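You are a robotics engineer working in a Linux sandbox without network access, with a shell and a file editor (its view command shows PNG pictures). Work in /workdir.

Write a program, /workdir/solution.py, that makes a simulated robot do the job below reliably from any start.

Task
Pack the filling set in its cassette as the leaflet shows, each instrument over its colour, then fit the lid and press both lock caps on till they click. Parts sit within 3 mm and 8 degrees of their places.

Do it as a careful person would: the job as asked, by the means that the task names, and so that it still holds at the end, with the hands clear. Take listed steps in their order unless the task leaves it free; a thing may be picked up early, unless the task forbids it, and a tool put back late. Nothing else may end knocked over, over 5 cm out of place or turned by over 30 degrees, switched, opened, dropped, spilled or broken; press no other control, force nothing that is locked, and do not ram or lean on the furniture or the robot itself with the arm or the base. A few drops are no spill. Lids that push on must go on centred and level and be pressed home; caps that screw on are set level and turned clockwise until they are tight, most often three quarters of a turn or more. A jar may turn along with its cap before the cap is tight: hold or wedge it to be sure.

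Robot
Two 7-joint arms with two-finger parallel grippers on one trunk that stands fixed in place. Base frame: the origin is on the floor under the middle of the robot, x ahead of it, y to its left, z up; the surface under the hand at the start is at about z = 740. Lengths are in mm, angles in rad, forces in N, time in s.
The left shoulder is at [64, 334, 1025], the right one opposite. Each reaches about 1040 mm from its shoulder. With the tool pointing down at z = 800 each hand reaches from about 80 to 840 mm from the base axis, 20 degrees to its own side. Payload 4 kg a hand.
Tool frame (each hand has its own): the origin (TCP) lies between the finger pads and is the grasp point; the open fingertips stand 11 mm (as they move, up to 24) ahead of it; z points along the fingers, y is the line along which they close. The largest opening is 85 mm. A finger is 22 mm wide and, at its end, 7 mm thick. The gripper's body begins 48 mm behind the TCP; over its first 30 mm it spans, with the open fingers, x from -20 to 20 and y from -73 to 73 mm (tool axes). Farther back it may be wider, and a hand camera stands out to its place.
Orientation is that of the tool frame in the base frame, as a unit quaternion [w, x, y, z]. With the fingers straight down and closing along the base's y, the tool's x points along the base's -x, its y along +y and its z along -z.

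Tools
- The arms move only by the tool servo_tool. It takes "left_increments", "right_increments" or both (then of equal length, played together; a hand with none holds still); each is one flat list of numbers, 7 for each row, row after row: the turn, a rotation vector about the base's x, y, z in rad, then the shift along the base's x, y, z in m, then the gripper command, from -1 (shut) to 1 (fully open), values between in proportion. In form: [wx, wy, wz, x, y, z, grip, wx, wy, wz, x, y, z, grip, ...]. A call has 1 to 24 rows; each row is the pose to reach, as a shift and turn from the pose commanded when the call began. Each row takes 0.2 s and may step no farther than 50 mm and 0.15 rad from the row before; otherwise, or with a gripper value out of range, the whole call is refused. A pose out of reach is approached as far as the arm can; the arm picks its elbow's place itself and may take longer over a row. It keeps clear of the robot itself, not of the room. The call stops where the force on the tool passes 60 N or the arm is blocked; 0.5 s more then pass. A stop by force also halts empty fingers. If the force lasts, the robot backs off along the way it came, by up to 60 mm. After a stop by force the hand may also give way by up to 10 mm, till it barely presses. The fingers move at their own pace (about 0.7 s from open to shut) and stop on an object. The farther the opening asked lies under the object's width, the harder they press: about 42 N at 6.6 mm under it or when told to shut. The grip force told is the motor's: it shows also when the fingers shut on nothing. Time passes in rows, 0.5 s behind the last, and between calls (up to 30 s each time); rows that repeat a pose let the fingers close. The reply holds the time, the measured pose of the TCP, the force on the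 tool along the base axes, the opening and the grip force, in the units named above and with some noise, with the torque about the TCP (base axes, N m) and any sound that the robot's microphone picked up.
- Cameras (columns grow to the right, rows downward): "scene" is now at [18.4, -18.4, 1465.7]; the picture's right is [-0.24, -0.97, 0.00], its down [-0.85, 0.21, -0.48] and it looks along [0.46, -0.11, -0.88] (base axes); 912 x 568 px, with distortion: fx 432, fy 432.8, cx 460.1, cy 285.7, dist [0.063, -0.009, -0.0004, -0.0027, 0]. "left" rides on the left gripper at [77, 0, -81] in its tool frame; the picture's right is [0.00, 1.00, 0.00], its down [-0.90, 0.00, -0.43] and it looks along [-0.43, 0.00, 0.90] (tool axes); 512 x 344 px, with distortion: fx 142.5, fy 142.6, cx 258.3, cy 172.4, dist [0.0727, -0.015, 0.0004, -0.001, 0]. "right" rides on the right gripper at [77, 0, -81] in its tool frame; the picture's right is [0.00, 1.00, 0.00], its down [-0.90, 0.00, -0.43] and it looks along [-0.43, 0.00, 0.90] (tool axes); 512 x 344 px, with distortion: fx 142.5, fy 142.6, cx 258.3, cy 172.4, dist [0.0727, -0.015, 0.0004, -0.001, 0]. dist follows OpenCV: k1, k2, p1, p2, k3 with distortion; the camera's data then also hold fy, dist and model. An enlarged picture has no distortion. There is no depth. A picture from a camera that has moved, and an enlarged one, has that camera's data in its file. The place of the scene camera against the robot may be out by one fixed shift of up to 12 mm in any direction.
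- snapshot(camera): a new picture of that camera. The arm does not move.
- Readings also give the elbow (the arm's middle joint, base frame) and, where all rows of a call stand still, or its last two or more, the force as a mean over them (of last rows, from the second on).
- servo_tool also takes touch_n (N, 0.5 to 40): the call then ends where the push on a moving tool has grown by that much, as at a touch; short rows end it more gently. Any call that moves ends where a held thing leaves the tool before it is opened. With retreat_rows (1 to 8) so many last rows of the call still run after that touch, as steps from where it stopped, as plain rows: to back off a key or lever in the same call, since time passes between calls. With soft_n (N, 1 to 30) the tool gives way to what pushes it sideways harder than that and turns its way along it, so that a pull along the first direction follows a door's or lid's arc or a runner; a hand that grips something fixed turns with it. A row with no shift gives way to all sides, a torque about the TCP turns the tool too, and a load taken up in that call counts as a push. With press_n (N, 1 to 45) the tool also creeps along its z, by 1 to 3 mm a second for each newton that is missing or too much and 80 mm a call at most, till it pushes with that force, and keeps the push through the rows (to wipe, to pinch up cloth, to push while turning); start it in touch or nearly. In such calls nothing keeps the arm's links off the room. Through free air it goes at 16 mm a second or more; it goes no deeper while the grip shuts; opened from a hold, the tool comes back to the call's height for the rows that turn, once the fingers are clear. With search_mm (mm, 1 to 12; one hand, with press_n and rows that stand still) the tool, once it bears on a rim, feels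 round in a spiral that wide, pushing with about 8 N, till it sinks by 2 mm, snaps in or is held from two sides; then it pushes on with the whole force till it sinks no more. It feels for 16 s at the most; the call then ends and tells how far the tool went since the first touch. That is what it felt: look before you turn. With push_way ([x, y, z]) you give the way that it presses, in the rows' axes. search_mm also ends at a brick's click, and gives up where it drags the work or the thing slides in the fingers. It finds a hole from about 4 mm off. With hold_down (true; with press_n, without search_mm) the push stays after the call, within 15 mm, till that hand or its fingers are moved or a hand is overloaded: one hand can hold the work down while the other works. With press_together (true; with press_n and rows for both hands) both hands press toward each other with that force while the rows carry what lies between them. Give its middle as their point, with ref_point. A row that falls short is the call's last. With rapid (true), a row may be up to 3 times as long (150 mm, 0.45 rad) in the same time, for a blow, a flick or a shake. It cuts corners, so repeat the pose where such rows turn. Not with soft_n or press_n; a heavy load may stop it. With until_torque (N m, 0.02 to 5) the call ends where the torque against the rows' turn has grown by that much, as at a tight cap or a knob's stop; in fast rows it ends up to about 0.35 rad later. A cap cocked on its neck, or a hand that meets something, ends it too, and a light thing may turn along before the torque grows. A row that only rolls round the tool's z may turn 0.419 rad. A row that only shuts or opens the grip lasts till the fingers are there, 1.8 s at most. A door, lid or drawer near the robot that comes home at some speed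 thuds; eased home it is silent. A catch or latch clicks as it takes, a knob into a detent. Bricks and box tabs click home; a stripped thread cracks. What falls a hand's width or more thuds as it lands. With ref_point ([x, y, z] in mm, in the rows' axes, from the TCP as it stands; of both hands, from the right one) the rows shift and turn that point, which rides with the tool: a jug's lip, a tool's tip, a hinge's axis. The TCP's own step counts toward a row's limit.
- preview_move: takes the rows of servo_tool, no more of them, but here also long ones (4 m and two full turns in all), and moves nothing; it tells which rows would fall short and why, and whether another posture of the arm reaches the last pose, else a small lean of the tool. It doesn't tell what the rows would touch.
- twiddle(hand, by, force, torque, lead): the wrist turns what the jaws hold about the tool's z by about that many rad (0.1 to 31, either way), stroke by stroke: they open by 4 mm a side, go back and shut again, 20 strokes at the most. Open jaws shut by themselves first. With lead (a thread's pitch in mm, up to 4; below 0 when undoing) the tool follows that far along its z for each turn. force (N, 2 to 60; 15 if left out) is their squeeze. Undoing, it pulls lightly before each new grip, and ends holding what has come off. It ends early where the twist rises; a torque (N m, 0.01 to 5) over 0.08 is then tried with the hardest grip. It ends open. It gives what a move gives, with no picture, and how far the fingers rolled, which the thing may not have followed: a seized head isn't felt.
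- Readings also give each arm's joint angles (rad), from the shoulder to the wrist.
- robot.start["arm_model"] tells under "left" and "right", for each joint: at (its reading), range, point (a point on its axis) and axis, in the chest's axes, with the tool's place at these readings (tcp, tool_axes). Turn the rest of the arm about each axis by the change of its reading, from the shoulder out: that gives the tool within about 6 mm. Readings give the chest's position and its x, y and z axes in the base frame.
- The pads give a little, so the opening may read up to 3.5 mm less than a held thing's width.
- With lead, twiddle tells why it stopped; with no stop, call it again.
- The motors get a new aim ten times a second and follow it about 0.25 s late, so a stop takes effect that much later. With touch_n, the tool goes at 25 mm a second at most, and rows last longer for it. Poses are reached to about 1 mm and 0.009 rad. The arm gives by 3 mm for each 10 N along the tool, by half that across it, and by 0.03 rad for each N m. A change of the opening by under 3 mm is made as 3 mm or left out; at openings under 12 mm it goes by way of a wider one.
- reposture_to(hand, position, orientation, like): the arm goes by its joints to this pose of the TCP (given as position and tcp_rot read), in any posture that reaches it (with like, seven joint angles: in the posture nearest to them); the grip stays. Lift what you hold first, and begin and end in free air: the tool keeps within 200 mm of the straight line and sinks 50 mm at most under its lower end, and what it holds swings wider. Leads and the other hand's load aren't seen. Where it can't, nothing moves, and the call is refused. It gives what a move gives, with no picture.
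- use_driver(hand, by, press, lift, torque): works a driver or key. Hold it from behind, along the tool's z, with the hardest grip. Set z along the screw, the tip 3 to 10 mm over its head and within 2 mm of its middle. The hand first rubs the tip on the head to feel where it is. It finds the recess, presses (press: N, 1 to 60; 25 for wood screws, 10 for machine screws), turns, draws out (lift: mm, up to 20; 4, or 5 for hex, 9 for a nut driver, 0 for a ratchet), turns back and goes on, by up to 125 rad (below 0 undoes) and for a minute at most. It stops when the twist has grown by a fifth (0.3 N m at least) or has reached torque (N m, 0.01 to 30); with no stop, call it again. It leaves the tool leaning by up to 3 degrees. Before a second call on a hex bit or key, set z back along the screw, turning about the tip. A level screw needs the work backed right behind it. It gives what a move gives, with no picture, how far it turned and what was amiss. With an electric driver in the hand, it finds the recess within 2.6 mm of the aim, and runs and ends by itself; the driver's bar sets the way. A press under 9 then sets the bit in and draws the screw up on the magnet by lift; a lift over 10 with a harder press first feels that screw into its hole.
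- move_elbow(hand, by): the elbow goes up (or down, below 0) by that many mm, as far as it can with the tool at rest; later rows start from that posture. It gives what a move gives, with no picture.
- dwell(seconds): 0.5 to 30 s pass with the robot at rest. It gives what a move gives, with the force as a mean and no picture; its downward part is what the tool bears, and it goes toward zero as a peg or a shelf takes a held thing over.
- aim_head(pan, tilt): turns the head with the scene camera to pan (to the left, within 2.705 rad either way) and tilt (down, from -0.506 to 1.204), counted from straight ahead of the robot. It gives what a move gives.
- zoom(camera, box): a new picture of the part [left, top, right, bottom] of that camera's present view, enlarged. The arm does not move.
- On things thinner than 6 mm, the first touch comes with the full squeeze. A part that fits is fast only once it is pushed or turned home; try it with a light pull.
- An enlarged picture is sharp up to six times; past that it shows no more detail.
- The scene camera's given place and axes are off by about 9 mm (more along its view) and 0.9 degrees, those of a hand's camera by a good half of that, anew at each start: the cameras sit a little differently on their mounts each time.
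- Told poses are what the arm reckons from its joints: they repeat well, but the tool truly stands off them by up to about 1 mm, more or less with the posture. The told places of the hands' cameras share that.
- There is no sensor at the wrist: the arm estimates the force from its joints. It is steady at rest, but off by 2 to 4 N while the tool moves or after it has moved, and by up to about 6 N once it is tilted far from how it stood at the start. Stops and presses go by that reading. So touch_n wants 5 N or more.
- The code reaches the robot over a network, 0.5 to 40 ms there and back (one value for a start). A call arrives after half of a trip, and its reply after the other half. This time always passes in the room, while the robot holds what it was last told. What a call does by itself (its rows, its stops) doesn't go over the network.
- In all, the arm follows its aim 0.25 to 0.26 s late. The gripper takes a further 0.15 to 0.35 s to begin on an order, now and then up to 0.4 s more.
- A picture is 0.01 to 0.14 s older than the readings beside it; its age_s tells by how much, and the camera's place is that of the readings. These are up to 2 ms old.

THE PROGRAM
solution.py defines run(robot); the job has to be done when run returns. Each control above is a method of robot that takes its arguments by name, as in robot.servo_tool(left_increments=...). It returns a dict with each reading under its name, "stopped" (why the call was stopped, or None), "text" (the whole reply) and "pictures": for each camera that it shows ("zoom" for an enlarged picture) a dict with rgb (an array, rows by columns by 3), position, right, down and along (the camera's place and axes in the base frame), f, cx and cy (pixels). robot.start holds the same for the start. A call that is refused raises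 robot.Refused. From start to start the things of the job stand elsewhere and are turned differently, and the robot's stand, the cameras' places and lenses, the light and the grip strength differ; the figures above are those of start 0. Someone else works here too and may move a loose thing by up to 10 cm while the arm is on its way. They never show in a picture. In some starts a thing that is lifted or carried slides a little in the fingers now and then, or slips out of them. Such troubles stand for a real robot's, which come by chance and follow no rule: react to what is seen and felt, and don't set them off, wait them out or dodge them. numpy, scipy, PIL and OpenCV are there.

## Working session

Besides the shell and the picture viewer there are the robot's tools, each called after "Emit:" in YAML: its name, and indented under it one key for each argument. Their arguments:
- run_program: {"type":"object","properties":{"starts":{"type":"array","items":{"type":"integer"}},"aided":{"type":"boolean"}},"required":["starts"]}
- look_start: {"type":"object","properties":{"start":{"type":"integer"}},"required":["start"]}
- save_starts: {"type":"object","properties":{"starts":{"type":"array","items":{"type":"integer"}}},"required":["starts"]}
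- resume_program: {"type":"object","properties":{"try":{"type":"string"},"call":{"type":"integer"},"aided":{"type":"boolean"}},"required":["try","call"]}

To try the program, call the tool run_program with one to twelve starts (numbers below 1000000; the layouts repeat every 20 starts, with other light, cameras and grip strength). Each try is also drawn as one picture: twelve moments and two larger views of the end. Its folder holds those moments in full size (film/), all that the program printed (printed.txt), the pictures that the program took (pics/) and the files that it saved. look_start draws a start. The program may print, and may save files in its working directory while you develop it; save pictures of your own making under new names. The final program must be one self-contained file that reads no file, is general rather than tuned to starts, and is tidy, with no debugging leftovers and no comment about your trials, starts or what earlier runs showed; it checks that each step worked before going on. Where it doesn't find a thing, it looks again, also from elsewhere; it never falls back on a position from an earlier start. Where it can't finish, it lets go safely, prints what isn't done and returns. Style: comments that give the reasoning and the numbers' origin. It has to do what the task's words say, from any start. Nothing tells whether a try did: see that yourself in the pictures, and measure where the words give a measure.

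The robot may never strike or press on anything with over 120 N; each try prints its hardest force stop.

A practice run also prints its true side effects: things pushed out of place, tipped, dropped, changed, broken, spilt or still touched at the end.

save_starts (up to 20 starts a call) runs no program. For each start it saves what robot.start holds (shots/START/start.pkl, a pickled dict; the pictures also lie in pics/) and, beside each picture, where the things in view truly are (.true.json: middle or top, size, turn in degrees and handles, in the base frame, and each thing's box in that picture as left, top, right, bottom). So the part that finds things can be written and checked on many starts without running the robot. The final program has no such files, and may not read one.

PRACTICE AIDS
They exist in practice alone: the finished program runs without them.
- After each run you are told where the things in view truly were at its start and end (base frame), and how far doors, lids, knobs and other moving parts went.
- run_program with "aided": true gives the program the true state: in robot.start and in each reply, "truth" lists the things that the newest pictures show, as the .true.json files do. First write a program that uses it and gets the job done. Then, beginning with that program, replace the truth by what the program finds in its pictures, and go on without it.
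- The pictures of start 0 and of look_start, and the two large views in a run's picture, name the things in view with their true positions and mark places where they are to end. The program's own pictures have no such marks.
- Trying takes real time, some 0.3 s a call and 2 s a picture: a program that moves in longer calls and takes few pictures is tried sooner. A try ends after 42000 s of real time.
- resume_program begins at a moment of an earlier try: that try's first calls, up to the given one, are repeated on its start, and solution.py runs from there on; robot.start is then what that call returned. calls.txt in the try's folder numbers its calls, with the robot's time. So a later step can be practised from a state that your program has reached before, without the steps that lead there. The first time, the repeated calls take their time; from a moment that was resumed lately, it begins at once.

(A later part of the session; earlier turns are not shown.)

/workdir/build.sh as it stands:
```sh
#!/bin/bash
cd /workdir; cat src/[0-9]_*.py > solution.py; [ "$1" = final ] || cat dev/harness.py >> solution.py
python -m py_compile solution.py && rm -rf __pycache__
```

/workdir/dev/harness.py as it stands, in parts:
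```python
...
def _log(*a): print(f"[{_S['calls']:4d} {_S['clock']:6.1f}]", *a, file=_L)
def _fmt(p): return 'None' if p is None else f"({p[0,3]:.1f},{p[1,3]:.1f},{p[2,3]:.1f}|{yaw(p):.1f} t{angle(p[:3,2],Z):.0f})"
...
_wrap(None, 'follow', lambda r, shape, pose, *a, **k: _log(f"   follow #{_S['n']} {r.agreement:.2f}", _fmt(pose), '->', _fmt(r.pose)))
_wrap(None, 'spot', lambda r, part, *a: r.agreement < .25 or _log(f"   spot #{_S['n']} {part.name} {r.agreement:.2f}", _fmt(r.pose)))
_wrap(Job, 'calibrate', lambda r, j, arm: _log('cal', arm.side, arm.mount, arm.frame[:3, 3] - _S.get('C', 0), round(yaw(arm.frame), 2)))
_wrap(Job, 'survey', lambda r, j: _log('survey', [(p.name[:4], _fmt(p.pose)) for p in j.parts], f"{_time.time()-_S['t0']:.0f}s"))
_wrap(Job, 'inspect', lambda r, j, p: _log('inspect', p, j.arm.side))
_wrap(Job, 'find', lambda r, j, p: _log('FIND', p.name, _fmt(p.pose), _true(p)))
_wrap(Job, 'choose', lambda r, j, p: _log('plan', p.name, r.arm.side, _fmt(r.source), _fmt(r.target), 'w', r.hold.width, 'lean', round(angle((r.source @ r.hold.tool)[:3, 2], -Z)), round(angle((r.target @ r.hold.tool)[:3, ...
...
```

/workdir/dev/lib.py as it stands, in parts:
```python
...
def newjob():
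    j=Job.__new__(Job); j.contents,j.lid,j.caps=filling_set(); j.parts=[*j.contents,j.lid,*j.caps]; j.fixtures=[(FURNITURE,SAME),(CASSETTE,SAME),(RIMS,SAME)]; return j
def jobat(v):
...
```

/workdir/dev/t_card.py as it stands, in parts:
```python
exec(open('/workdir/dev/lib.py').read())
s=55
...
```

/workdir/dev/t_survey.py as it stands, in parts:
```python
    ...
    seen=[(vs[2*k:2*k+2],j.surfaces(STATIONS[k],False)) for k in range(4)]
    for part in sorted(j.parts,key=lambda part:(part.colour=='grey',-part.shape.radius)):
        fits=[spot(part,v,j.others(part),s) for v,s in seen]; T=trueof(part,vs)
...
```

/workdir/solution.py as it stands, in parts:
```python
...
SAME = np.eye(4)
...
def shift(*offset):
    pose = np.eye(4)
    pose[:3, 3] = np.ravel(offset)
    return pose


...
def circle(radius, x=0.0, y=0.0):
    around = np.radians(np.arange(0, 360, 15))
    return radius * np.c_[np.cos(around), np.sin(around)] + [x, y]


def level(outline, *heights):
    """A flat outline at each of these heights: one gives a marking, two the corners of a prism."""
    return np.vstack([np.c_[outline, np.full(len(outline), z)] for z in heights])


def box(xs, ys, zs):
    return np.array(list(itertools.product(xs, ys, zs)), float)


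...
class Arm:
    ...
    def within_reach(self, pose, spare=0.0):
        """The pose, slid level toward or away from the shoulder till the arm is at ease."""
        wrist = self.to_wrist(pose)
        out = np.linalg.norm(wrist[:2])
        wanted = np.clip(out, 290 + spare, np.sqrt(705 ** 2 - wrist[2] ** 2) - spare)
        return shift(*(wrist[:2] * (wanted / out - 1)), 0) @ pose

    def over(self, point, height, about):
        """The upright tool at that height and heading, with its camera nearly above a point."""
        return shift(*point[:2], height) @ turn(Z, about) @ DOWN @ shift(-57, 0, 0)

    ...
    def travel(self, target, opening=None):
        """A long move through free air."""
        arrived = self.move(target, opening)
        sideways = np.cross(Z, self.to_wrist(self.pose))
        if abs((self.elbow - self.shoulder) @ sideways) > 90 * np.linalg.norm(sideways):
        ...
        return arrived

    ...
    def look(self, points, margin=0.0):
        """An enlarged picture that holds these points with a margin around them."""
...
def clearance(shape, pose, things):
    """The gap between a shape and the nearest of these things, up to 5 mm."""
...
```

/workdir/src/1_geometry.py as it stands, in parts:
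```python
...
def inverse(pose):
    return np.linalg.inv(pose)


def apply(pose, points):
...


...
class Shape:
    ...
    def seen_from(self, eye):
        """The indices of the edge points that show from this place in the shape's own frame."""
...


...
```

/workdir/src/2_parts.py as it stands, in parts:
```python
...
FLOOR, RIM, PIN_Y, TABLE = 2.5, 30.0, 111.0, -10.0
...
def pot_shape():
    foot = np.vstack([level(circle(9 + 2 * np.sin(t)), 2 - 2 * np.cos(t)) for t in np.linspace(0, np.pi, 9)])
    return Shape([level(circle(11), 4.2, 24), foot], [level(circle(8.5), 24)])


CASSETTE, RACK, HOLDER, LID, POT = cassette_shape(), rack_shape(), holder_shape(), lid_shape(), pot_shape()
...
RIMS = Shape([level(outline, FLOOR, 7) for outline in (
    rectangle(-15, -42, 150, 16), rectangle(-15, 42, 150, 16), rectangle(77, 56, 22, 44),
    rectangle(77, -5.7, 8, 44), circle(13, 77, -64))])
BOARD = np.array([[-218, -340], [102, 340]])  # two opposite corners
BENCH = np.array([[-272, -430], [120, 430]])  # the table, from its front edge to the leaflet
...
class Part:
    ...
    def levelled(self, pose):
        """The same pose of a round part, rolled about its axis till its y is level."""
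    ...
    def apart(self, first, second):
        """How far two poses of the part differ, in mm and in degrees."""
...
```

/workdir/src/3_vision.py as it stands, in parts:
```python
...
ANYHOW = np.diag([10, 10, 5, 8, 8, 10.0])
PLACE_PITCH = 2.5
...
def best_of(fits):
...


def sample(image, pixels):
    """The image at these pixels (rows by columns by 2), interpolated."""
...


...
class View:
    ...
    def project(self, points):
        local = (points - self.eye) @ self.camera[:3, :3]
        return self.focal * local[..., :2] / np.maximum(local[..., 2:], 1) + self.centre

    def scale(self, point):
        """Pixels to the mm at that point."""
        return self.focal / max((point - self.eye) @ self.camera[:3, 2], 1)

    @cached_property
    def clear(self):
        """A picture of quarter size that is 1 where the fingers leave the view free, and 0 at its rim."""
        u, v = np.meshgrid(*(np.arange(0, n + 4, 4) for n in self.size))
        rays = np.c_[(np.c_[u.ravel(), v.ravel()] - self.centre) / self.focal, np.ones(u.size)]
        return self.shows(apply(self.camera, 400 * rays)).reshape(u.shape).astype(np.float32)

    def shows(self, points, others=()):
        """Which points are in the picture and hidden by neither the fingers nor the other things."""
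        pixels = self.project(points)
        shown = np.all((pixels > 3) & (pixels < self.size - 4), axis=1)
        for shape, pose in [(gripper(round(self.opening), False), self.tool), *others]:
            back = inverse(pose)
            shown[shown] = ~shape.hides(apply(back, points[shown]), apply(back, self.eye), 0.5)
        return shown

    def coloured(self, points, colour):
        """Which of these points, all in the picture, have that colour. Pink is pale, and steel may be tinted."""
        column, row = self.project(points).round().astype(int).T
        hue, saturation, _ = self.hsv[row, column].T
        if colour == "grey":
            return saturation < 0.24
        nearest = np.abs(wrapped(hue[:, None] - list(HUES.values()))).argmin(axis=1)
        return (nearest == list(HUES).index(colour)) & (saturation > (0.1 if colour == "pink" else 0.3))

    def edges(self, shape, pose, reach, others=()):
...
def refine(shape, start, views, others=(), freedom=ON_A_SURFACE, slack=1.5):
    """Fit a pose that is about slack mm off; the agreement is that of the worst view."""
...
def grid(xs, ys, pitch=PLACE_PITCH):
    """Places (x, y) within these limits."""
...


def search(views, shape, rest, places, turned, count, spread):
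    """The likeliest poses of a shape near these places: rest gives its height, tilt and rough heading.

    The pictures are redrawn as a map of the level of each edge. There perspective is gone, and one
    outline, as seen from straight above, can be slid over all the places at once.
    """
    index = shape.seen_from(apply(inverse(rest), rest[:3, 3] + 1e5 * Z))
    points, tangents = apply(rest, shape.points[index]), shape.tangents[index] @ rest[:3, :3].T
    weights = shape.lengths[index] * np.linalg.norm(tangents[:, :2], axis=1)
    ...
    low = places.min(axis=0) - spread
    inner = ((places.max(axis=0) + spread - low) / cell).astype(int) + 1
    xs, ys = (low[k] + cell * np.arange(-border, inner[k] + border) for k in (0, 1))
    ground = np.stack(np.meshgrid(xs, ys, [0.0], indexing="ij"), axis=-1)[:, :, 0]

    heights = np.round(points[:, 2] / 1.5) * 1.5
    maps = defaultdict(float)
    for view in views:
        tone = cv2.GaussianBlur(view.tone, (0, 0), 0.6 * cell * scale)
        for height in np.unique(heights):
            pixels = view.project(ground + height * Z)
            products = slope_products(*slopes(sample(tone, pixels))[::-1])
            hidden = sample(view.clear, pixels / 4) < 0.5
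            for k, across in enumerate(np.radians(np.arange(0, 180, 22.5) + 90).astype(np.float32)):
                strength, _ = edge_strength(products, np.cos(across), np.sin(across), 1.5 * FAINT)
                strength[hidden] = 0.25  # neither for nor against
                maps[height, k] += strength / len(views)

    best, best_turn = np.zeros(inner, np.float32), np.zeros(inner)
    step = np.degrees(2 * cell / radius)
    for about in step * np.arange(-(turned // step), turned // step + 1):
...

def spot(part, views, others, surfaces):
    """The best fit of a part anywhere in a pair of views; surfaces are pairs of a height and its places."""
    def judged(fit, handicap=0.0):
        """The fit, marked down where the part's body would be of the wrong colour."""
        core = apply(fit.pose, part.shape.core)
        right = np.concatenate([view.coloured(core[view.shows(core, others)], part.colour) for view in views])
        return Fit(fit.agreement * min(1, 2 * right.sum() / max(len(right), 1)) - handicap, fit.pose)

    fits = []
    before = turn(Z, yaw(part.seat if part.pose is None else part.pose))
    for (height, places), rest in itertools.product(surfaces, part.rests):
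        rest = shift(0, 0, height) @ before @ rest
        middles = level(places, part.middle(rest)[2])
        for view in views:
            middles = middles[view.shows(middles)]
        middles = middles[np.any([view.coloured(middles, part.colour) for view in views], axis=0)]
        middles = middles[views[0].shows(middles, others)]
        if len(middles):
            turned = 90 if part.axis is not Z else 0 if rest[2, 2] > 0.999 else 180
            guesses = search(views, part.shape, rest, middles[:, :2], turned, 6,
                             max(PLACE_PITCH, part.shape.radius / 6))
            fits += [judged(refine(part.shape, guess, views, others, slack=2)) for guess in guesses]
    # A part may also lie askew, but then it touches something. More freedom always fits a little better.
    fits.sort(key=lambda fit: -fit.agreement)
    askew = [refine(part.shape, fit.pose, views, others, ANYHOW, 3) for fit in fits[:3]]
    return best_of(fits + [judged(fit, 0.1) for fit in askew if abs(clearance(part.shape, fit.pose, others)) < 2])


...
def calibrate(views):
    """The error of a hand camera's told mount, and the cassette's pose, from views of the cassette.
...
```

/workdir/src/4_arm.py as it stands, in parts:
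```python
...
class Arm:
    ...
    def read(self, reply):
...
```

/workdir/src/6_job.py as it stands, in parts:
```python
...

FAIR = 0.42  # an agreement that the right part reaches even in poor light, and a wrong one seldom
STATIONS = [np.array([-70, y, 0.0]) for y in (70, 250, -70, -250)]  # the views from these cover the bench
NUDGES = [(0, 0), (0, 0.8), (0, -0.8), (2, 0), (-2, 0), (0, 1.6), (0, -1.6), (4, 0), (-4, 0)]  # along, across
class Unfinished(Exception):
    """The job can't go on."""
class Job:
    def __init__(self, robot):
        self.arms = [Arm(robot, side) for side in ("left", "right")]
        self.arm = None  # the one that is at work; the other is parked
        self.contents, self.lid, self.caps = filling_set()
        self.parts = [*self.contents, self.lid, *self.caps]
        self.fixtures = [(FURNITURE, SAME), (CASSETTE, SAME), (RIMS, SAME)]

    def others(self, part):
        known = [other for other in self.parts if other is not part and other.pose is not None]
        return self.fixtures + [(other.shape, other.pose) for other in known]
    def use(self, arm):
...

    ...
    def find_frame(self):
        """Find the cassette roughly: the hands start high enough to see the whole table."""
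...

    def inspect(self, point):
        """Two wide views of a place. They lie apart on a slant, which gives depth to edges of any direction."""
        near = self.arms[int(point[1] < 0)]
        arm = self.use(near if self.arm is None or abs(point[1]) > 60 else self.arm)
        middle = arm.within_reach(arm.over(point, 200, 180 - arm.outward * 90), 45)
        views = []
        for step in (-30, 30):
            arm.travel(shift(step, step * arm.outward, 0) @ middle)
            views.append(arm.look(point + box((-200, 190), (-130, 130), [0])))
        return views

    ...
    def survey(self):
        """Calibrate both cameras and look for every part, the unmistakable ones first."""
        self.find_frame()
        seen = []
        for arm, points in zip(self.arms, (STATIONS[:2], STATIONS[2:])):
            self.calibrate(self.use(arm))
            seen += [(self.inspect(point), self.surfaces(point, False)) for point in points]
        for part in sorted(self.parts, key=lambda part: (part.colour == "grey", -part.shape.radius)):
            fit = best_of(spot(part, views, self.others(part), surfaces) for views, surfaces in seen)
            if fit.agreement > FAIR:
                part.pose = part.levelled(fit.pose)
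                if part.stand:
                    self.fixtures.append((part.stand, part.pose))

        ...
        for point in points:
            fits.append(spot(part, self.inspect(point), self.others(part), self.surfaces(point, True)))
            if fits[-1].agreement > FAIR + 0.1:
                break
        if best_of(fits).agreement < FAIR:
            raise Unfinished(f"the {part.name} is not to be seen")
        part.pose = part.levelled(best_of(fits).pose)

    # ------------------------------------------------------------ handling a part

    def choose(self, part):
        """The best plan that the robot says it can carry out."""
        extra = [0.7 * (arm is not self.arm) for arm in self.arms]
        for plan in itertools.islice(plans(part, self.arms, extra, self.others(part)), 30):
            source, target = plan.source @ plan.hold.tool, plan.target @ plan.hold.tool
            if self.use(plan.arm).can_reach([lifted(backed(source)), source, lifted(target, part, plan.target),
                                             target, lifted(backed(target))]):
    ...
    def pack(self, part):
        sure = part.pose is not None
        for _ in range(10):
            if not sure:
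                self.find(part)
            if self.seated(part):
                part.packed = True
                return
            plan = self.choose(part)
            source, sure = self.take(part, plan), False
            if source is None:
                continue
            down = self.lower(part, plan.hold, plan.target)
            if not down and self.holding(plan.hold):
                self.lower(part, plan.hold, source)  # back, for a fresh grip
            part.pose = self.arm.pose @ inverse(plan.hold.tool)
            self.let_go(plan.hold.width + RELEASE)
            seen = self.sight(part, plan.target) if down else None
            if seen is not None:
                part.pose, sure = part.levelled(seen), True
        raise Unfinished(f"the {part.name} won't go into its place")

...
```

```bash
cd /workdir && python - <<'EOF'
def sub(f,a,b):
    s=open(f).read(); assert s.count(a)>=1,(f,a); open(f,'w').write(s.replace(a,b))
V='src/3_vision.py'
sub(V,'''    @cached_property
    def clear(self):
        """A picture of quarter size that is 1 where the fingers leave the view free, and 0 at its rim."""
        u, v = np.meshgrid(*(np.arange(0, n + 4, 4) for n in self.size))
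        rays = np.c_[(np.c_[u.ravel(), v.ravel()] - self.centre) / self.focal, np.ones(u.size)]
        return self.shows(apply(self.camera, 400 * rays)).reshape(u.shape).astype(np.float32)
''','''    @cached_property
    def clear(self):
        """A mask that is 1 where the fingers leave the view free, and 0 at the picture's rim."""
        u, v = np.meshgrid(*(np.linspace(0, n - 1, n // 4) for n in self.size))
        rays = np.c_[(np.c_[u.ravel(), v.ravel()] - self.centre) / self.focal, np.ones(u.size)]
        return cv2.resize(self.shows(apply(self.camera, 400 * rays)).reshape(u.shape).astype(np.uint8), self.size)

    def unexplained(self, things):
        """The clear mask, less the edges of things that are known."""
        mask = self.clear.copy()
        for shape, pose in things:
            index = shape.seen_from(apply(inverse(pose), self.eye))
            index = index[self.shows(apply(pose, shape.points[index]))]
            half = shape.tangents[index] * shape.lengths[index, None] / 2
            ends = self.project(apply(pose, shape.points[index, None] + np.stack([half, -half], axis=1)))
            cv2.polylines(mask, list(ends.round().astype(np.int32)), False, 0, 3)
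        return mask
''')
sub(V,'def search(views, shape, rest, places, turned, count, spread):','def search(views, shape, rest, places, turned, count, spread, known=()):')
sub(V,'''        tone = cv2.GaussianBlur(view.tone, (0, 0), 0.6 * cell * scale)
''','''        tone, mask = cv2.GaussianBlur(view.tone, (0, 0), 0.6 * cell * scale), view.unexplained(known)
''')
sub(V,'hidden = sample(view.clear, pixels / 4) < 0.5','hidden = sample(mask, pixels) == 0')
sub(V,'max(PLACE_PITCH, part.shape.radius / 6))','max(PLACE_PITCH, part.shape.radius / 6), others)')
sub('src/6_job.py','key=lambda part: (part.colour == "grey", -part.shape.radius)):','key=lambda part: (part.colour == "grey", part.shape is POT, -part.shape.radius)):')
sub('dev/t_survey.py',"(part.colour=='grey',-part","(part.colour=='grey',part.shape is POT,-part")
EOF
export OMP_NUM_THREADS=1; python dev/t_survey.py runs/012_start{41,43,48,50} > /tmp/a.txt & python dev/t_survey.py runs/012_start{54,55,57,59} > /tmp/b.txt; wait; cat /tmp/a.txt /tmp/b.txt
```

```text
41 red  0.80 | oran 0.81 | yell 0.81 | gree 0.57 | blue 0.62 | purp 0.74 | bur  0.64 | lid 0.90 | notc 0.70 [0.43 (-136.2,30.9,0.0|-90 t0)] | notc 0.70 [0.41 (-185.6,29.8,2.4|91 t2)] | card 0.77 [0.45 (118.5,69.0,-10.0|-90 t0)] | lock 0.76 [0.46 (-227.6,41.1,1.2|-106 t84)] | lock 0.76 [0.46 (-227.6,41.1,1.2|-106 t84)] | pot 0.64 z-5.2 e1.5 [0.37 (-110.2,-312.3,0.0|1 t0)] 89s
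43 red  0.79 | oran 0.82 | yell 0.85 | gree 0.65 | blue 0.67 | purp 0.71 | bur  0.58 | lid 0.88 | notc 0.58 [0.50 (-135.9,31.2,0.0|-90 t0)] | notc 0.56 | card 0.81 [0.42 (115.3,121.6,-10.0|-89 t0)] | lock 0.71 [0.61 (-220.2,-187.0,0.0|-1 t0)] | lock 0.66 [0.61 (-220.2,-187.0,0.0|-1 t0)] | pot 0.67 z-1.0 e1.6 90s
48 red  0.78 | oran 0.77 | yell 0.80 | gree 0.59 | blue 0.65 | purp 0.69 | bur  0.57 | lid 0.92 | notc 0.67 [0.47 (-136.0,31.3,0.0|-90 t0)] | notc 0.67 [0.48 (-136.0,31.3,0.0|-90 t0)] | card 0.75 [0.40 (-106.7,-224.4,0.0|-90 t0)] | lock 0.73 [0.37 (-232.9,-69.1,-1.0|-176 t90)] | lock 0.66 [0.37 (-232.9,-69.1,-1.0|-176 t90)] | pot 0.62 z-2.4 [0.45 (-110.8,-311.9,0.0|-4 t0)] 89s
50 red  0.80 | oran 0.77 | yell 0.80 e1.7 | gree 0.56 | blue 0.63 | purp 0.71 | bur  0.61 | lid 0.90 | notc 0.67 [0.42 (-136.0,31.1,0.0|-90 t0)] | notc 0.66 [0.40 (-185.9,31.0,0.0|-90 t0)] | card 0.72 [0.47 (-32.2,218.1,0.0|179 t0)] | lock 0.75 [0.43 (-251.9,-119.8,-1.0|-96 t90)] | lock 0.73 [0.43 (-251.9,-119.8,-1.0|-96 t90)] | pot 0.40 z2.4 e2.5 [0.38 (-181.5,202.3,5.8|-70 t32)] 87s
54 red  0.80 | oran 0.78 | yell 0.81 | gree 0.60 | blue 0.65 | purp 0.68 | bur  0.57 | lid 0.89 | notc 0.60 [0.50 (-186.2,31.1,0.0|-90 t0)] | notc 0.60 [0.50 (-136.3,31.1,0.0|90 t0)] | card 0.80 [0.38 (-106.2,-227.8,0.0|-84 t0)] | lock 0.67 [0.43 (-252.2,-145.1,-1.0|-96 t90)] | lock 0.63 [0.43 (-252.2,-145.1,-1.0|-96 t90)] | pot 0.43 z-10.0 e1.6 [0.43 (124.9,188.0,1.0|-92 t90)] 83s
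55 red  0.79 | oran 0.78 | yell 0.80 | gree 0.59 | blue 0.61 | purp 0.70 | bur  0.56 | lid 0.88 | notc 0.58 [0.50 (-135.9,30.9,0.0|-90 t0)] | notc 0.58 | card 0.74 [0.44 (117.5,72.0,-10.0|-91 t0)] | lock 0.73 [0.41 (-230.8,-136.9,-1.0|-89 t90)] | lock 0.62 [0.41 (-230.8,-136.9,-1.0|-89 t90)] | pot 0.57 z-3.8 90s
57 red  0.82 | oran 0.83 | yell 0.83 | gree 0.66 | blue 0.64 | purp 0.71 | bur  0.56 z-0.6 | lid 0.88 | notc 0.60 z0.5 | notc 0.56 [0.50 (-186.1,31.2,0.0|-90 t0)] | card 0.81 [0.43 (112.5,120.1,-10.0|-92 t0)] | lock 0.67 [0.53 (-237.3,41.3,-10.0|-2 t0)] | lock 0.66 [0.53 (-237.3,41.3,-10.0|-2 t0)] | pot 0.42 z-10.0 [0.40 (-113.9,-323.7,5.8|68 t32)] 88s
59 red  0.79 | oran 0.82 | yell 0.82 e1.8 | gree 0.66 | blue 0.62 | purp 0.73 | bur  0.57 | lid 0.91 | notc 0.70 [0.49 (-136.0,30.9,0.0|-90 t0)] | notc 0.68 [0.47 (-185.9,30.9,0.0|-90 t0)] | card 0.76 [0.44 (117.4,106.1,-10.0|-90 t0)] | lock 0.76 [0.55 (-16.9,-150.4,0.0|8 t0)] | lock 0.70 [0.55 (-16.9,-150.4,0.0|8 t0)] | pot 0.71 z-0.2 [0.42 (-189.6,218.9,0.0|-15 t0)] 91s
```

```bash
cd /workdir && python - <<'EOF'
def sub(f,a,b):
    s=open(f).read(); assert s.count(a)>=1,(f,a); open(f,'w').write(s.replace(a,b))
V='src/3_vision.py'
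sub(V,'"""The best fit of a part anywhere in a pair of views; surfaces are pairs of a height and its places."""','"""Fits of a part anywhere in a pair of views, the best first; surfaces are pairs of a height and its places."""')
sub(V,'''    fits.sort(key=lambda fit: -fit.agreement)
    askew = [refine(part.shape, fit.pose, views, others, ANYHOW, 3) for fit in fits[:3]]
    return best_of(fits + [judged(fit, 0.1) for fit in askew if abs(clearance(part.shape, fit.pose, others)) < 2])
''','''    askew = [refine(part.shape, fit.pose, views, others, ANYHOW, 3) for fit in ranked(part, fits)[:3]]
    fits += [judged(fit, 0.1) for fit in askew if abs(clearance(part.shape, fit.pose, others)) < 2]
    return ranked(part, fits)
''')
sub(V,'''def spot(part''','''def ranked(part, fits):
    """The best fit at each place, the best of them first."""
    kept = []
    for fit in sorted(fits, key=lambda fit: -fit.agreement):
        if all(part.apart(fit.pose, better.pose)[0] > 12 for better in kept):
            kept.append(fit)
    return kept


def spot(part''')
sub('src/2_parts.py','foot], [level(circle(8.5), 24)])','foot], slots=[level(circle(8.5), 24)])')
J='src/6_job.py'
s=open(J).read()
a=s.index('    def inspect('); b=s.index('    # ------------------------------------------------------------ handling a part')
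s=s[:a]+'''    def inspect(self, point, span=None):
        """Two views of a place, wide ones or of that span round it.

        They lie apart on a slant, which gives depth to edges of any direction.
        """
        near = self.arms[int(point[1] < 0)]
        arm = self.use(near if self.arm is None or abs(point[1]) > 60 else self.arm)
        height = 200 if span is None else 80 + span
        middle = arm.within_reach(arm.over(point, height, 180 - arm.outward * 90), 45)
        views = []
        for step in (-0.15 * height, 0.15 * height):
            arm.travel(shift(step, step * arm.outward, 0) @ middle)
            views.append(arm.look(point + box((-200, 190), (-130, 130), [0])) if span is None else arm.look(point, span))
        return views

    def surfaces(self, places):
        """These places, sorted by the heights at which a part may lie there."""
        board = np.all((places > BOARD[0]) & (places < BOARD[1]), axis=1)
        cassette = np.all(np.abs(places) < [95, 100], axis=1)
        tops = [RIM + 3] if self.lid.packed else [FLOOR, 7, 20]  # the lid, or the floor, rims and instruments
        return ([(0, places[board & ~cassette]), (TABLE, places[~board])]
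                + [(top, places[cassette]) for top in tops if self.begun])

    def candidates(self, part, point, views):
        places = grid(BENCH[:, 0], np.clip([point[1] - 170, point[1] + 170], *BENCH[:, 1]))
        return spot(part, views, self.others(part), self.surfaces(places))

    def scrutinised(self, part, doubtful):
        """The best fit near a doubtful one, in pictures from close by."""
        x, y, _ = middle = part.middle(doubtful.pose)
        views = self.inspect(middle, part.shape.radius + 25)
        return best_of(spot(part, views, self.others(part), self.surfaces(grid((x - 25, x + 25), (y - 25, y + 25)))))

    def find(self, part, last):
        """Look for a part round the place where it was last, then all over the bench."""
        fits = []
        for point in [last * [1, 1, 0], *sorted(STATIONS, key=lambda station: np.linalg.norm(station - last))]:
            for fit in self.candidates(part, point, self.inspect(point))[:2]:
                if fit.agreement > POOR and best_of(fits).agreement < GOOD:
                    fits.append(fit if fit.agreement > GOOD else self.scrutinised(part, fit))
            if best_of(fits).agreement > GOOD:
                break
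        if best_of(fits).agreement < FAIR:
            raise Unfinished(f"the {part.name} is not to be seen")
        part.pose = part.levelled(best_of(fits).pose)

    def survey(self):
        """Calibrate both cameras and find every part.

        The unmistakable ones come first, so that their edges can't be taken for the others.
        """
        self.find_frame()
        seen, doubtful = [], []
        for arm, points in zip(self.arms, (STATIONS[:2], STATIONS[2:])):
            self.calibrate(self.use(arm))
            seen += [(point, self.inspect(point)) for point in points]
        for part in sorted(self.parts, key=lambda part: (part.colour == "grey", -part.shape.radius)):
            fit = best_of(fit for point, views in seen for fit in self.candidates(part, point, views))
            if fit.agreement > GOOD:
                part.pose = part.levelled(fit.pose)
            else:
                doubtful.append((part, STATIONS[0] if fit.pose is None else part.middle(fit.pose)))
        for part, hint in doubtful:
            self.find(part, hint)
        self.fixtures += [(part.stand, part.pose) for part in self.parts if part.stand]
        self.begun = True

'''+s[b:]
s=s.replace('''FAIR = 0.42  # an agreement that the right part reaches even in poor light, and a wrong one seldom
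''','''# Agreements: no wrong thing reaches the first, the right one reaches the second even in poor light, and a
# fit under the third is not worth a closer look.
GOOD, FAIR, POOR = 0.55, 0.42, 0.33
''')
s=s.replace('''(RIMS, SAME)]

    def others''','''(RIMS, SAME)]
        self.begun = False  # till then nothing can lie in the cassette

    def others''')
s=s.replace('''        sure = part.pose is not None
        for _ in range(10):
            if not sure:
                self.find(part)
''','''        sure = True
        for _ in range(10):
            if not sure:
                self.find(part, part.middle(part.pose))
''')
s=s.replace('''                self.find(part)
                self.pack(part)''','''                self.find(part, part.middle(part.seat))
                self.pack(part)''')
open(J,'w').write(s)
H='dev/harness.py'
sub(H,'''lambda r, part, *a: r.agreement < .25 or _log(f"   spot #{_S['n']} {part.name} {r.agreement:.2f}", _fmt(r.pose)))''','''lambda r, part, *a: best_of(r).agreement < .33 or _log(f"   spot #{_S['n']} {part.name}", [f'{f.agreement:.2f}' + _fmt(f.pose) for f in r[:2]]))''')
sub(H,"lambda r, j, p: _log('inspect', p, j.arm.side))","lambda r, j, p, *a: _log('inspect', p, a, j.arm.side))")
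sub(H,"lambda r, j, p: _log('FIND'","lambda r, j, p, *a: _log('FIND'")
sub('dev/lib.py','(RIMS,SAME)]; return j','(RIMS,SAME)]; j.begun=False; return j')
EOF
./build.sh && grep -n "import" solution.py | head
```

```text
10:import itertools
11:from collections import defaultdict, namedtuple
12:from functools import cached_property, lru_cache
14:import cv2
15:import numpy as np
16:from scipy.spatial import ConvexHull, KDTree
17:from scipy.spatial.transform import Rotation
1246:import pickle as _pk, time as _time
```

Emit:
run_program:
  starts: [60,70,72]
  aided: true

```text
start 60: the program ran to its end; ended at 701 s after 616 calls; force stops 0; side effects: none; picture: runs/013_start60/film.png
truly, at the start (base frame, mm): small bur holder middle [341.0, -150.0, 762.0], turned -90.0 degrees; small steel pot middle [257.0, -253.0, 762.0], turned -164.0 degrees; indicator card middle [291.0, -150.0, 762.0], turned -90.0 degrees; notched rack middle [338.0, -30.0, 759.0], turned 0.0 degrees; notched rack middle [288.0, -30.0, 759.0], turned 0.0 degrees; red handled mirror middle [361.0, -341.0, 763.0], turned -90.0 degrees; orange handled probe middle [451.0, -340.0, 763.0], turned -90.0 degrees; yellow handled probe middle [540.0, -339.0, 763.0], turned -90.0 degrees; green handled excavator middle [316.0, -327.0, 763.0], turned -90.0 degrees; blue handled plugger middle [496.0, -327.0, 763.0], turned -90.0 degrees; purple handled burnisher middle [406.0, -327.0, 763.0], turned -90.0 degrees; slotted steel lid middle [449.0, 153.0, 760.0], turned 0.0 degrees; lock cap middle [288.0, 185.0, 757.0], turned -90.0 degrees; lock cap middle [289.0, 149.0, 757.0], turned 113.0 degrees; leaflet middle [693.0, -77.0, 873.0], turned -91.0 degrees; filling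 set cassette middle [474.0, -85.0, 771.0], turned -90.0 degrees
truly, at the end (base frame, mm): small bur holder middle [550.0, -30.0, 765.0], turned -90.0 degrees; indicator card middle [550.0, -91.0, 765.0], turned -90.0 degrees; notched rack middle [458.0, -127.0, 762.0], turned -90.0 degrees; notched rack middle [458.0, -43.0, 762.0], turned -90.0 degrees; red handled mirror middle [398.0, -99.0, 766.0], turned -90.0 degrees; orange handled probe middle [422.0, -99.0, 766.0], turned -90.0 degrees; yellow handled probe middle [444.0, -98.0, 766.0], turned -90.0 degrees; green handled excavator middle [470.0, -86.0, 766.0], turned -90.0 degrees; blue handled plugger middle [494.0, -85.0, 766.0], turned -90.0 degrees; purple handled burnisher middle [518.0, -87.0, 766.0], turned -90.0 degrees; slotted steel lid middle [473.0, -86.0, 790.0], turned -90.0 degrees; lock cap middle [473.0, -197.0, 791.0], turned -112.0 degrees; lock cap middle [473.0, 25.0, 791.0], turned 88.0 degrees; orange t-shirt middle [725.0, 320.0, 779.0], its own corners (two of the hem, then the upper outer ends) [[644.0, 325.0, 746.0], [720.0, 343.0, 745.0], [741.0, 222.0, 745.0], [664.0, 393.0, 747.0]], the middle of its top edge [817.0, 268.0, 746.0], 17% lying open; linen tub middle [716.0, 310.0, 782.0], turned -90.0 degrees
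The set is packed and locked.

start 70: the program ran to its end; ended at 201 s after 106 calls; force stops 0; side effects: none; picture: runs/013_start70/film.png
truly, at the start (base frame, mm): small bur holder middle [341.0, -100.0, 762.0], turned -90.0 degrees; small steel pot middle [226.0, -160.0, 751.0], turned -91.0 degrees; indicator card middle [291.0, -100.0, 762.0], turned -90.0 degrees; notched rack middle [338.0, 20.0, 759.0], turned 0.0 degrees; notched rack middle [288.0, 20.0, 759.0], turned 0.0 degrees; red handled mirror middle [361.0, -291.0, 763.0], turned -90.0 degrees; orange handled probe middle [451.0, -290.0, 763.0], turned -90.0 degrees; yellow handled probe middle [540.0, -289.0, 763.0], turned -90.0 degrees; green handled excavator middle [316.0, -277.0, 763.0], turned -90.0 degrees; blue handled plugger middle [496.0, -277.0, 763.0], turned -90.0 degrees; purple handled burnisher middle [406.0, -277.0, 763.0], turned -90.0 degrees; slotted steel lid middle [449.0, 203.0, 760.0], turned 0.0 degrees; lock cap middle [288.0, 235.0, 757.0], turned -90.0 degrees; lock cap middle [288.0, 165.0, 757.0], turned -90.0 degrees; filling set cassette middle [474.0, -35.0, 771.0], turned -90.0 degrees; work board middle [416.0, -35.0, 751.0], turned -90.0 degrees
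truly, at the end (base frame, mm): small bur holder middle [341.0, -100.0, 762.0], turned -90.0 degrees; small steel pot middle [226.0, -160.0, 751.0], turned -91.0 degrees; indicator card middle [291.0, -100.0, 762.0], turned -90.0 degrees; notched rack middle [338.0, 20.0, 759.0], turned 0.0 degrees; notched rack middle [288.0, 20.0, 759.0], turned 0.0 degrees; red handled mirror middle [361.0, -291.0, 763.0], turned -90.0 degrees; orange handled probe middle [451.0, -290.0, 763.0], turned -90.0 degrees; yellow handled probe middle [540.0, -289.0, 763.0], turned -90.0 degrees; green handled excavator middle [316.0, -277.0, 763.0], turned -90.0 degrees; blue handled plugger middle [496.0, -277.0, 763.0], turned -90.0 degrees; purple handled burnisher middle [406.0, -277.0, 763.0], turned -90.0 degrees; slotted steel lid middle [449.0, 203.0, 760.0], turned 0.0 degrees; lock cap middle [288.0, 235.0, 757.0], turned -90.0 degrees; lock cap middle [288.0, 165.0, 757.0], turned -90.0 degrees; orange t-shirt middle [725.0, 370.0, 779.0], its own corners (two of the hem, then the upper outer ends) [[644.0, 375.0, 746.0], [720.0, 393.0, 745.0], [741.0, 272.0, 745.0], [664.0, 443.0, 747.0]], the middle of its top edge [817.0, 318.0, 746.0], 17% lying open; linen tub middle [716.0, 360.0, 782.0], turned -90.0 degrees
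Stopped: the pot is not to be seen
Not done: notched rack, notched rack, red instrument, orange instrument, yellow instrument, green instrument, blue instrument, purple instrument, card, pot, bur holder, lid, lock cap, lock cap

start 72: the program ran to its end; ended at 638 s after 511 calls; force stops 0; side effects: none; picture: runs/013_start72/film.png
truly, at the start (base frame, mm): small bur holder middle [341.0, -100.0, 762.0], turned -90.0 degrees; small steel pot middle [265.0, -195.0, 762.0], turned 45.0 degrees; indicator card middle [291.0, -100.0, 762.0], turned -90.0 degrees; notched rack middle [338.0, 20.0, 759.0], turned 0.0 degrees; notched rack middle [288.0, 20.0, 759.0], turned 0.0 degrees; red handled mirror middle [361.0, -291.0, 763.0], turned -90.0 degrees; orange handled probe middle [451.0, -290.0, 763.0], turned -90.0 degrees; yellow handled probe middle [540.0, -289.0, 763.0], turned -90.0 degrees; green handled excavator middle [316.0, -277.0, 763.0], turned -90.0 degrees; blue handled plugger middle [496.0, -277.0, 763.0], turned -90.0 degrees; purple handled burnisher middle [406.0, -277.0, 763.0], turned -90.0 degrees; slotted steel lid middle [449.0, 203.0, 760.0], turned 0.0 degrees; lock cap middle [288.0, 235.0, 757.0], turned -90.0 degrees; lock cap middle [299.0, 144.0, 757.0], turned -95.0 degrees; filling set cassette middle [474.0, -35.0, 771.0], turned -90.0 degrees; leaflet middle [697.0, -33.0, 873.0], turned -91.0 degrees
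truly, at the end (base frame, mm): small bur holder middle [341.0, -100.0, 762.0], turned -90.0 degrees; small steel pot middle [550.0, -99.0, 765.0], turned 73.0 degrees; indicator card middle [550.0, -41.0, 765.0], turned -90.0 degrees; notched rack middle [458.0, 7.0, 762.0], turned -90.0 degrees; notched rack middle [458.0, -76.0, 762.0], turned -90.0 degrees; red handled mirror middle [398.0, -49.0, 766.0], turned -90.0 degrees; orange handled probe middle [422.0, -48.0, 766.0], turned -90.0 degrees; yellow handled probe middle [444.0, -47.0, 766.0], turned -90.0 degrees; green handled excavator middle [470.0, -34.0, 766.0], turned -90.0 degrees; blue handled plugger middle [494.0, -34.0, 766.0], turned -90.0 degrees; purple handled burnisher middle [518.0, -35.0, 766.0], turned -90.0 degrees; slotted steel lid middle [449.0, 203.0, 760.0], turned 0.0 degrees; lock cap middle [288.0, 235.0, 757.0], turned -90.0 degrees; lock cap middle [299.0, 144.0, 757.0], turned -95.0 degrees; orange t-shirt middle [725.0, 370.0, 779.0], its own corners (two of the hem, then the upper outer ends) [[644.0, 375.0, 746.0], [720.0, 393.0, 745.0], [741.0, 272.0, 745.0], [664.0, 443.0, 747.0]], the middle of its top edge [817.0, 318.0, 746.0], 17% lying open; linen tub middle [716.0, 360.0, 782.0], turned -90.0 degrees
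Stopped: the bur holder won't go into its place
Not done: bur holder, lid, lock cap, lock cap
```

```bash
cd /workdir && cut -c1-170 runs/013_start60/log.txt | grep -v "true\|grip" | sed -n '1,400p' | awk 'NR<=60 || /card|pot|holder|lid|cap|FAIL|FIND|checked|pressed|end|!/' | head -170
```

```text
[  20   37.1]    feel 0.81 off [0.31 0.35] lag 2.78 F [-1.3, 2.3, 5.4] w 0.0
[  30   52.5] cal left [ 3.64 -4.95  0.09  0.09 -0.38 -0.01] [-0.8  -1.06  0.17] -0.02
[  34   63.5] inspect [-70.  70.   0.] () left
[  38   66.3] inspect [-70. 250.   0.] () left
[  54   82.8]    feel 0.71 off [0.31 0.45] lag 2.74 F [-1.2, 0.5, 6.0] w 0.0
[  64   97.7] cal right [ 0.31 -1.79  4.42  0.03  0.41 -0.1 ] [-1.09 -0.02  0.07] -0.01
[  68  104.0] inspect [-70. -70.   0.] () right
[  72  107.0] inspect [ -70. -250.    0.] () right
[  72  107.0]    spot #17 red instrument ['0.57(-113.2,-241.8,13.0|-90.3 t0)', '0.41(-113.2,-222.7,13.0|-90.3 t0)']
[  72  107.0]    spot #17 red instrument ['0.78(-112.5,-242.3,13.0|-90.1 t0)', '0.34(-115.6,-220.7,4.5|-89.2 t0)']
[  72  107.0]    spot #17 orange instrument ['0.70(-22.7,-241.9,13.0|-90.1 t0)', '0.56(-22.8,-266.1,13.0|-90.3 t0)']
[  72  107.0]    spot #17 yellow instrument ['0.62(67.0,-240.6,13.0|-90.1 t0)', '0.47(67.0,-225.0,13.0|-90.1 t0)']
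[  72  107.0]    spot #17 yellow instrument ['0.73(67.4,-241.8,13.0|-90.0 t0)', '0.57(67.5,-225.8,13.0|-89.9 t0)']
[  72  107.0]    spot #17 green instrument ['0.50(-158.9,-240.3,13.0|-90.9 t0)', '0.39(-158.2,-219.1,13.0|-92.3 t0)']
[  72  107.0]    spot #17 green instrument ['0.47(-157.7,-241.7,13.0|-90.1 t0)', '0.40(-157.5,-222.4,13.0|-90.5 t0)']
[  72  107.0]    spot #17 blue instrument ['0.51(21.9,-242.2,13.0|-90.3 t0)', '0.40(22.1,-228.0,13.0|-88.5 t0)']
[  72  107.0]    spot #17 blue instrument ['0.61(22.2,-242.3,13.0|-90.1 t0)', '0.00(-67.8,-242.6,13.0|-90.1 t0)']
[  72  107.0]    spot #17 purple instrument ['0.70(-67.9,-242.6,13.0|-90.1 t0)', '0.55(-68.2,-260.6,13.0|-90.8 t0)']
[  72  107.0]    spot #17 bur holder ['0.61(-132.9,-65.0,0.0|-90.0 t0)']
[  72  107.0]    spot #17 lid ['0.92(-24.7,238.3,0.0|180.0 t0)', '0.74(-36.7,238.3,0.0|180.0 t0)']
[  72  107.0]    spot #17 lid ['0.93(-24.7,238.1,0.0|0.0 t0)', '0.76(-12.7,238.1,0.0|0.0 t0)']
[  72  107.0]    spot #17 notched rack ['0.69(-135.9,55.0,0.0|-90.0 t0)', '0.68(-185.8,55.0,0.0|90.0 t0)']
[  72  107.0]    spot #17 notched rack ['0.60(-185.6,55.1,0.0|-89.9 t0)', '0.59(-135.6,55.0,0.0|-89.9 t0)']
[  72  107.0]    spot #17 notched rack ['0.68(-185.8,55.0,0.0|-90.0 t0)', '0.57(-185.9,79.1,0.0|-90.0 t0)']
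[  72  107.0]    spot #17 notched rack ['0.60(-185.6,55.1,0.0|90.0 t0)', '0.45(-185.6,31.1,0.0|-89.9 t0)']
[  72  107.0]    spot #17 card ['0.43(111.5,120.8,-10.0|-91.4 t0)', '0.40(-27.7,218.0,0.0|-7.7 t0)']
[  72  107.0]    spot #17 card ['0.70(-185.3,-65.1,0.7|-89.7 t7)', '0.20(-150.3,-198.4,0.0|-88.1 t0)']
[  72  107.0]    spot #17 card ['0.36(116.9,-181.2,-4.2|-89.8 t15)', '0.29(118.4,-203.6,-10.0|-172.8 t0)']
[  72  107.0]    spot #17 pot ['0.49(-184.6,234.5,5.8|-49.2 t32)', '0.34(-119.0,109.9,11.0|178.6 t90)']
[  72  107.0]    spot #17 pot ['0.40(-186.1,270.7,5.8|-18.8 t32)', '0.38(-185.4,234.5,5.8|-5.8 t32)']
[  72  107.0]    spot #17 pot ['0.37(-216.3,-167.3,0.0|10.4 t0)', '0.36(-222.6,-173.3,-10.0|-1.6 t0)']
[  72  107.0]    spot #17 pot ['0.57(-216.3,-167.9,0.0|9.6 t0)', '0.48(-223.0,-166.2,-10.0|19.4 t0)']
[  72  107.0]    spot #17 lock cap ['0.43(-182.1,230.6,0.0|6.5 t0)', '0.38(-183.4,-1.1,9.0|-103.5 t90)']
[  72  107.0]    spot #17 lock cap ['0.79(-185.9,270.1,0.0|-4.3 t0)', '0.67(-184.9,234.0,0.0|0.6 t0)']
[  72  107.0]    spot #17 lock cap ['0.40(98.2,-159.0,-1.0|10.9 t90)', '0.31(97.9,-177.0,-1.0|1.6 t90)']
[  72  107.0]    spot #17 lock cap ['0.43(-182.1,230.6,0.0|6.5 t0)', '0.38(-183.4,-1.1,9.0|-103.5 t90)']
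[  72  107.0]    spot #17 lock cap ['0.67(-184.8,234.0,0.0|-0.3 t0)', '0.31(104.4,167.7,-1.0|-4.9 t90)']
[  72  107.0]    spot #17 lock cap ['0.40(98.2,-159.0,-1.0|10.9 t90)', '0.31(97.9,-177.0,-1.0|1.6 t90)']
[  76  139.7] inspect [-158.94 -240.31    0.  ] () right
[  76  139.7]    spot #19 green instrument ['0.46(-158.0,-241.3,13.0|-90.2 t0)', '0.34(-154.9,-260.2,4.5|-90.3 t0)']
[  80  144.2] inspect [-157.98 -241.26   13.  ] (np.float64(90.00769185258002),) right
[  80  144.2]    spot #21 green instrument ['0.54(-157.6,-241.8,13.0|-90.1 t0)', '0.34(-153.1,-263.1,7.8|-93.2 t13)']
[  84  148.7] inspect [-154.94 -260.19    4.5 ] (np.float64(90.00769185258002),) right
[  84  148.7]    spot #23 green instrument ['0.52(-157.5,-241.9,13.0|-90.0 t0)', '0.41(-157.4,-261.8,13.0|-90.0 t0)']
[  88  153.2] inspect [ -70. -250.    0.] () right
[  88  153.2]    spot #25 green instrument ['0.46(-158.0,-242.0,13.0|-90.1 t0)', '0.40(-159.0,-229.8,13.0|-87.6 t0)']
[  92  158.0] inspect [-157.98 -241.96   13.  ] (np.float64(90.00769185258002),) right
[  92  158.0]    spot #27 green instrument ['0.52(-157.5,-241.9,13.0|-90.0 t0)', '0.42(-157.4,-260.1,13.0|-90.0 t0)']
[  96  162.1] inspect [-159.02 -229.82   13.  ] (np.float64(90.00769185258002),) right
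[  96  162.1]    spot #29 green instrument ['0.58(-157.7,-241.9,13.0|-90.0 t0)', '0.44(-157.6,-254.0,13.0|-89.7 t0)']
[  96  162.1] FIND green instrument (-157.7,-241.9,13.0|-90.0 t0) [([-158, -242, 13], -90.0, 0)]
[  96  162.1] survey [('notc', '(-135.9,55.0,0.0|-90.0 t0)'), ('notc', '(-185.8,55.0,0.0|-90.0 t0)'), ('red ', '(-112.5,-242.3,13.0|-90.1 t0)'), ('oran', '(-22.7,-241.9,1
[  97  162.1] plan notched rack right (-135.9,55.0,0.0|90.0 t0) (-15.0,-42.0,2.5|-0.0 t0) w 12 lean 0 0
[  99  167.0]    follow #30 0.70 (-135.9,55.0,0.0|90.0 t0) -> (-135.7,55.0,0.0|90.0 t0)
[ 101  168.9]    follow #31 0.70 (-135.7,55.0,0.0|90.0 t0) -> (-135.6,55.0,0.0|90.0 t0)
[ 106  177.2]    follow #32 0.73 (0.0,0.0,0.0|-0.0 t0) -> (-0.2,-0.1,0.0|0.0 t0)
[ 106  177.2]      held (-14.3,-42.0,59.5|0.1 t0) 11.6 [([-15, -42, 69], -90.0, 0), ([-186, 55, 9], 0.0, 0)]
[ 115  185.7]    feel 0.43 off [0.55 0.47] lag 2.51 F [-1.8, -1.0, 9.2] w 11.6
[ 120  190.3]    follow #33 0.56 (-15.0,-42.0,2.5|-0.0 t0) -> (-15.4,-42.6,2.5|0.5 t0)
[ 120  190.3] packed notched rack (-15.4,-42.6,2.5|0.5 t0)
[ 287  362.6] plan card right (-185.3,-65.1,0.7|-89.7 t7) (77.0,-5.7,2.5|-90.0 t0) w 1.8 lean 7 0
[ 345  417.4] LOWER FAILED card 1.5
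[ 400  467.2]    spot #66 card ['0.52(-186.5,-65.5,0.0|-89.4 t0)', '0.42(-88.2,12.8,2.5|-89.9 t0)']
[ 404  472.6]    spot #68 card ['0.71(-184.7,-65.1,0.0|-90.0 t0)']
[ 404  472.6] FIND card (-184.7,-65.1,0.0|-90.0 t0) [([-187, -65, 12], -90.0, 8)]
[ 405  472.6] plan card right (-184.7,-65.1,0.0|-90.0 t0) (77.0,-5.7,2.5|-90.0 t0) w 1.8 lean 0 0
[ 434  501.2] packed card (77.4,-5.8,2.5|-89.7 t0)
[ 436  508.8] plan pot left (-216.3,-167.9,0.0|-60.0 t0) (77.0,-64.0,2.5|-0.0 t0) w 22 lean 0 0
[ 459  534.9] packed pot (76.5,-64.7,2.5|0.0 t0)
[ 460  534.9] plan bur holder left (-132.9,-65.0,0.0|-90.0 t0) (77.0,56.0,2.5|-90.0 t0) w 40 lean 0 0
[ 498  573.6] packed bur holder (77.1,55.3,2.5|-90.2 t0)
[ 502  578.3] checked
[ 503  578.3] plan lid left (-24.7,238.1,0.0|0.0 t0) (0.0,0.0,30.0|-90.0 t0) w 12 lean 0 0
[ 525  604.6] packed lid (-0.2,-0.9,30.0|-90.1 t0)
[ 527  609.5] plan lock cap right (-185.9,270.1,0.0|-120.0 t0) (0.0,-111.0,35.0|-150.0 t0) w 18 lean 0 0
[ 550  635.6] packed lock cap (1.0,-110.7,35.0|0.0 t0)
[ 564  646.6]    ! servo_tool None ['heard: snap']
[ 570  652.3] pressed True
[ 571  652.3] plan lock cap right (-184.8,234.0,0.0|-120.0 t0) (0.0,111.0,35.0|-150.0 t0) w 18 lean 0 0
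[ 594  676.8] packed lock cap (-0.1,111.3,35.0|-0.0 t0)
[ 608  691.6]    ! servo_tool None ['heard: snap']
[ 614  697.2] pressed True
[ 616  700.8] end 923s
```

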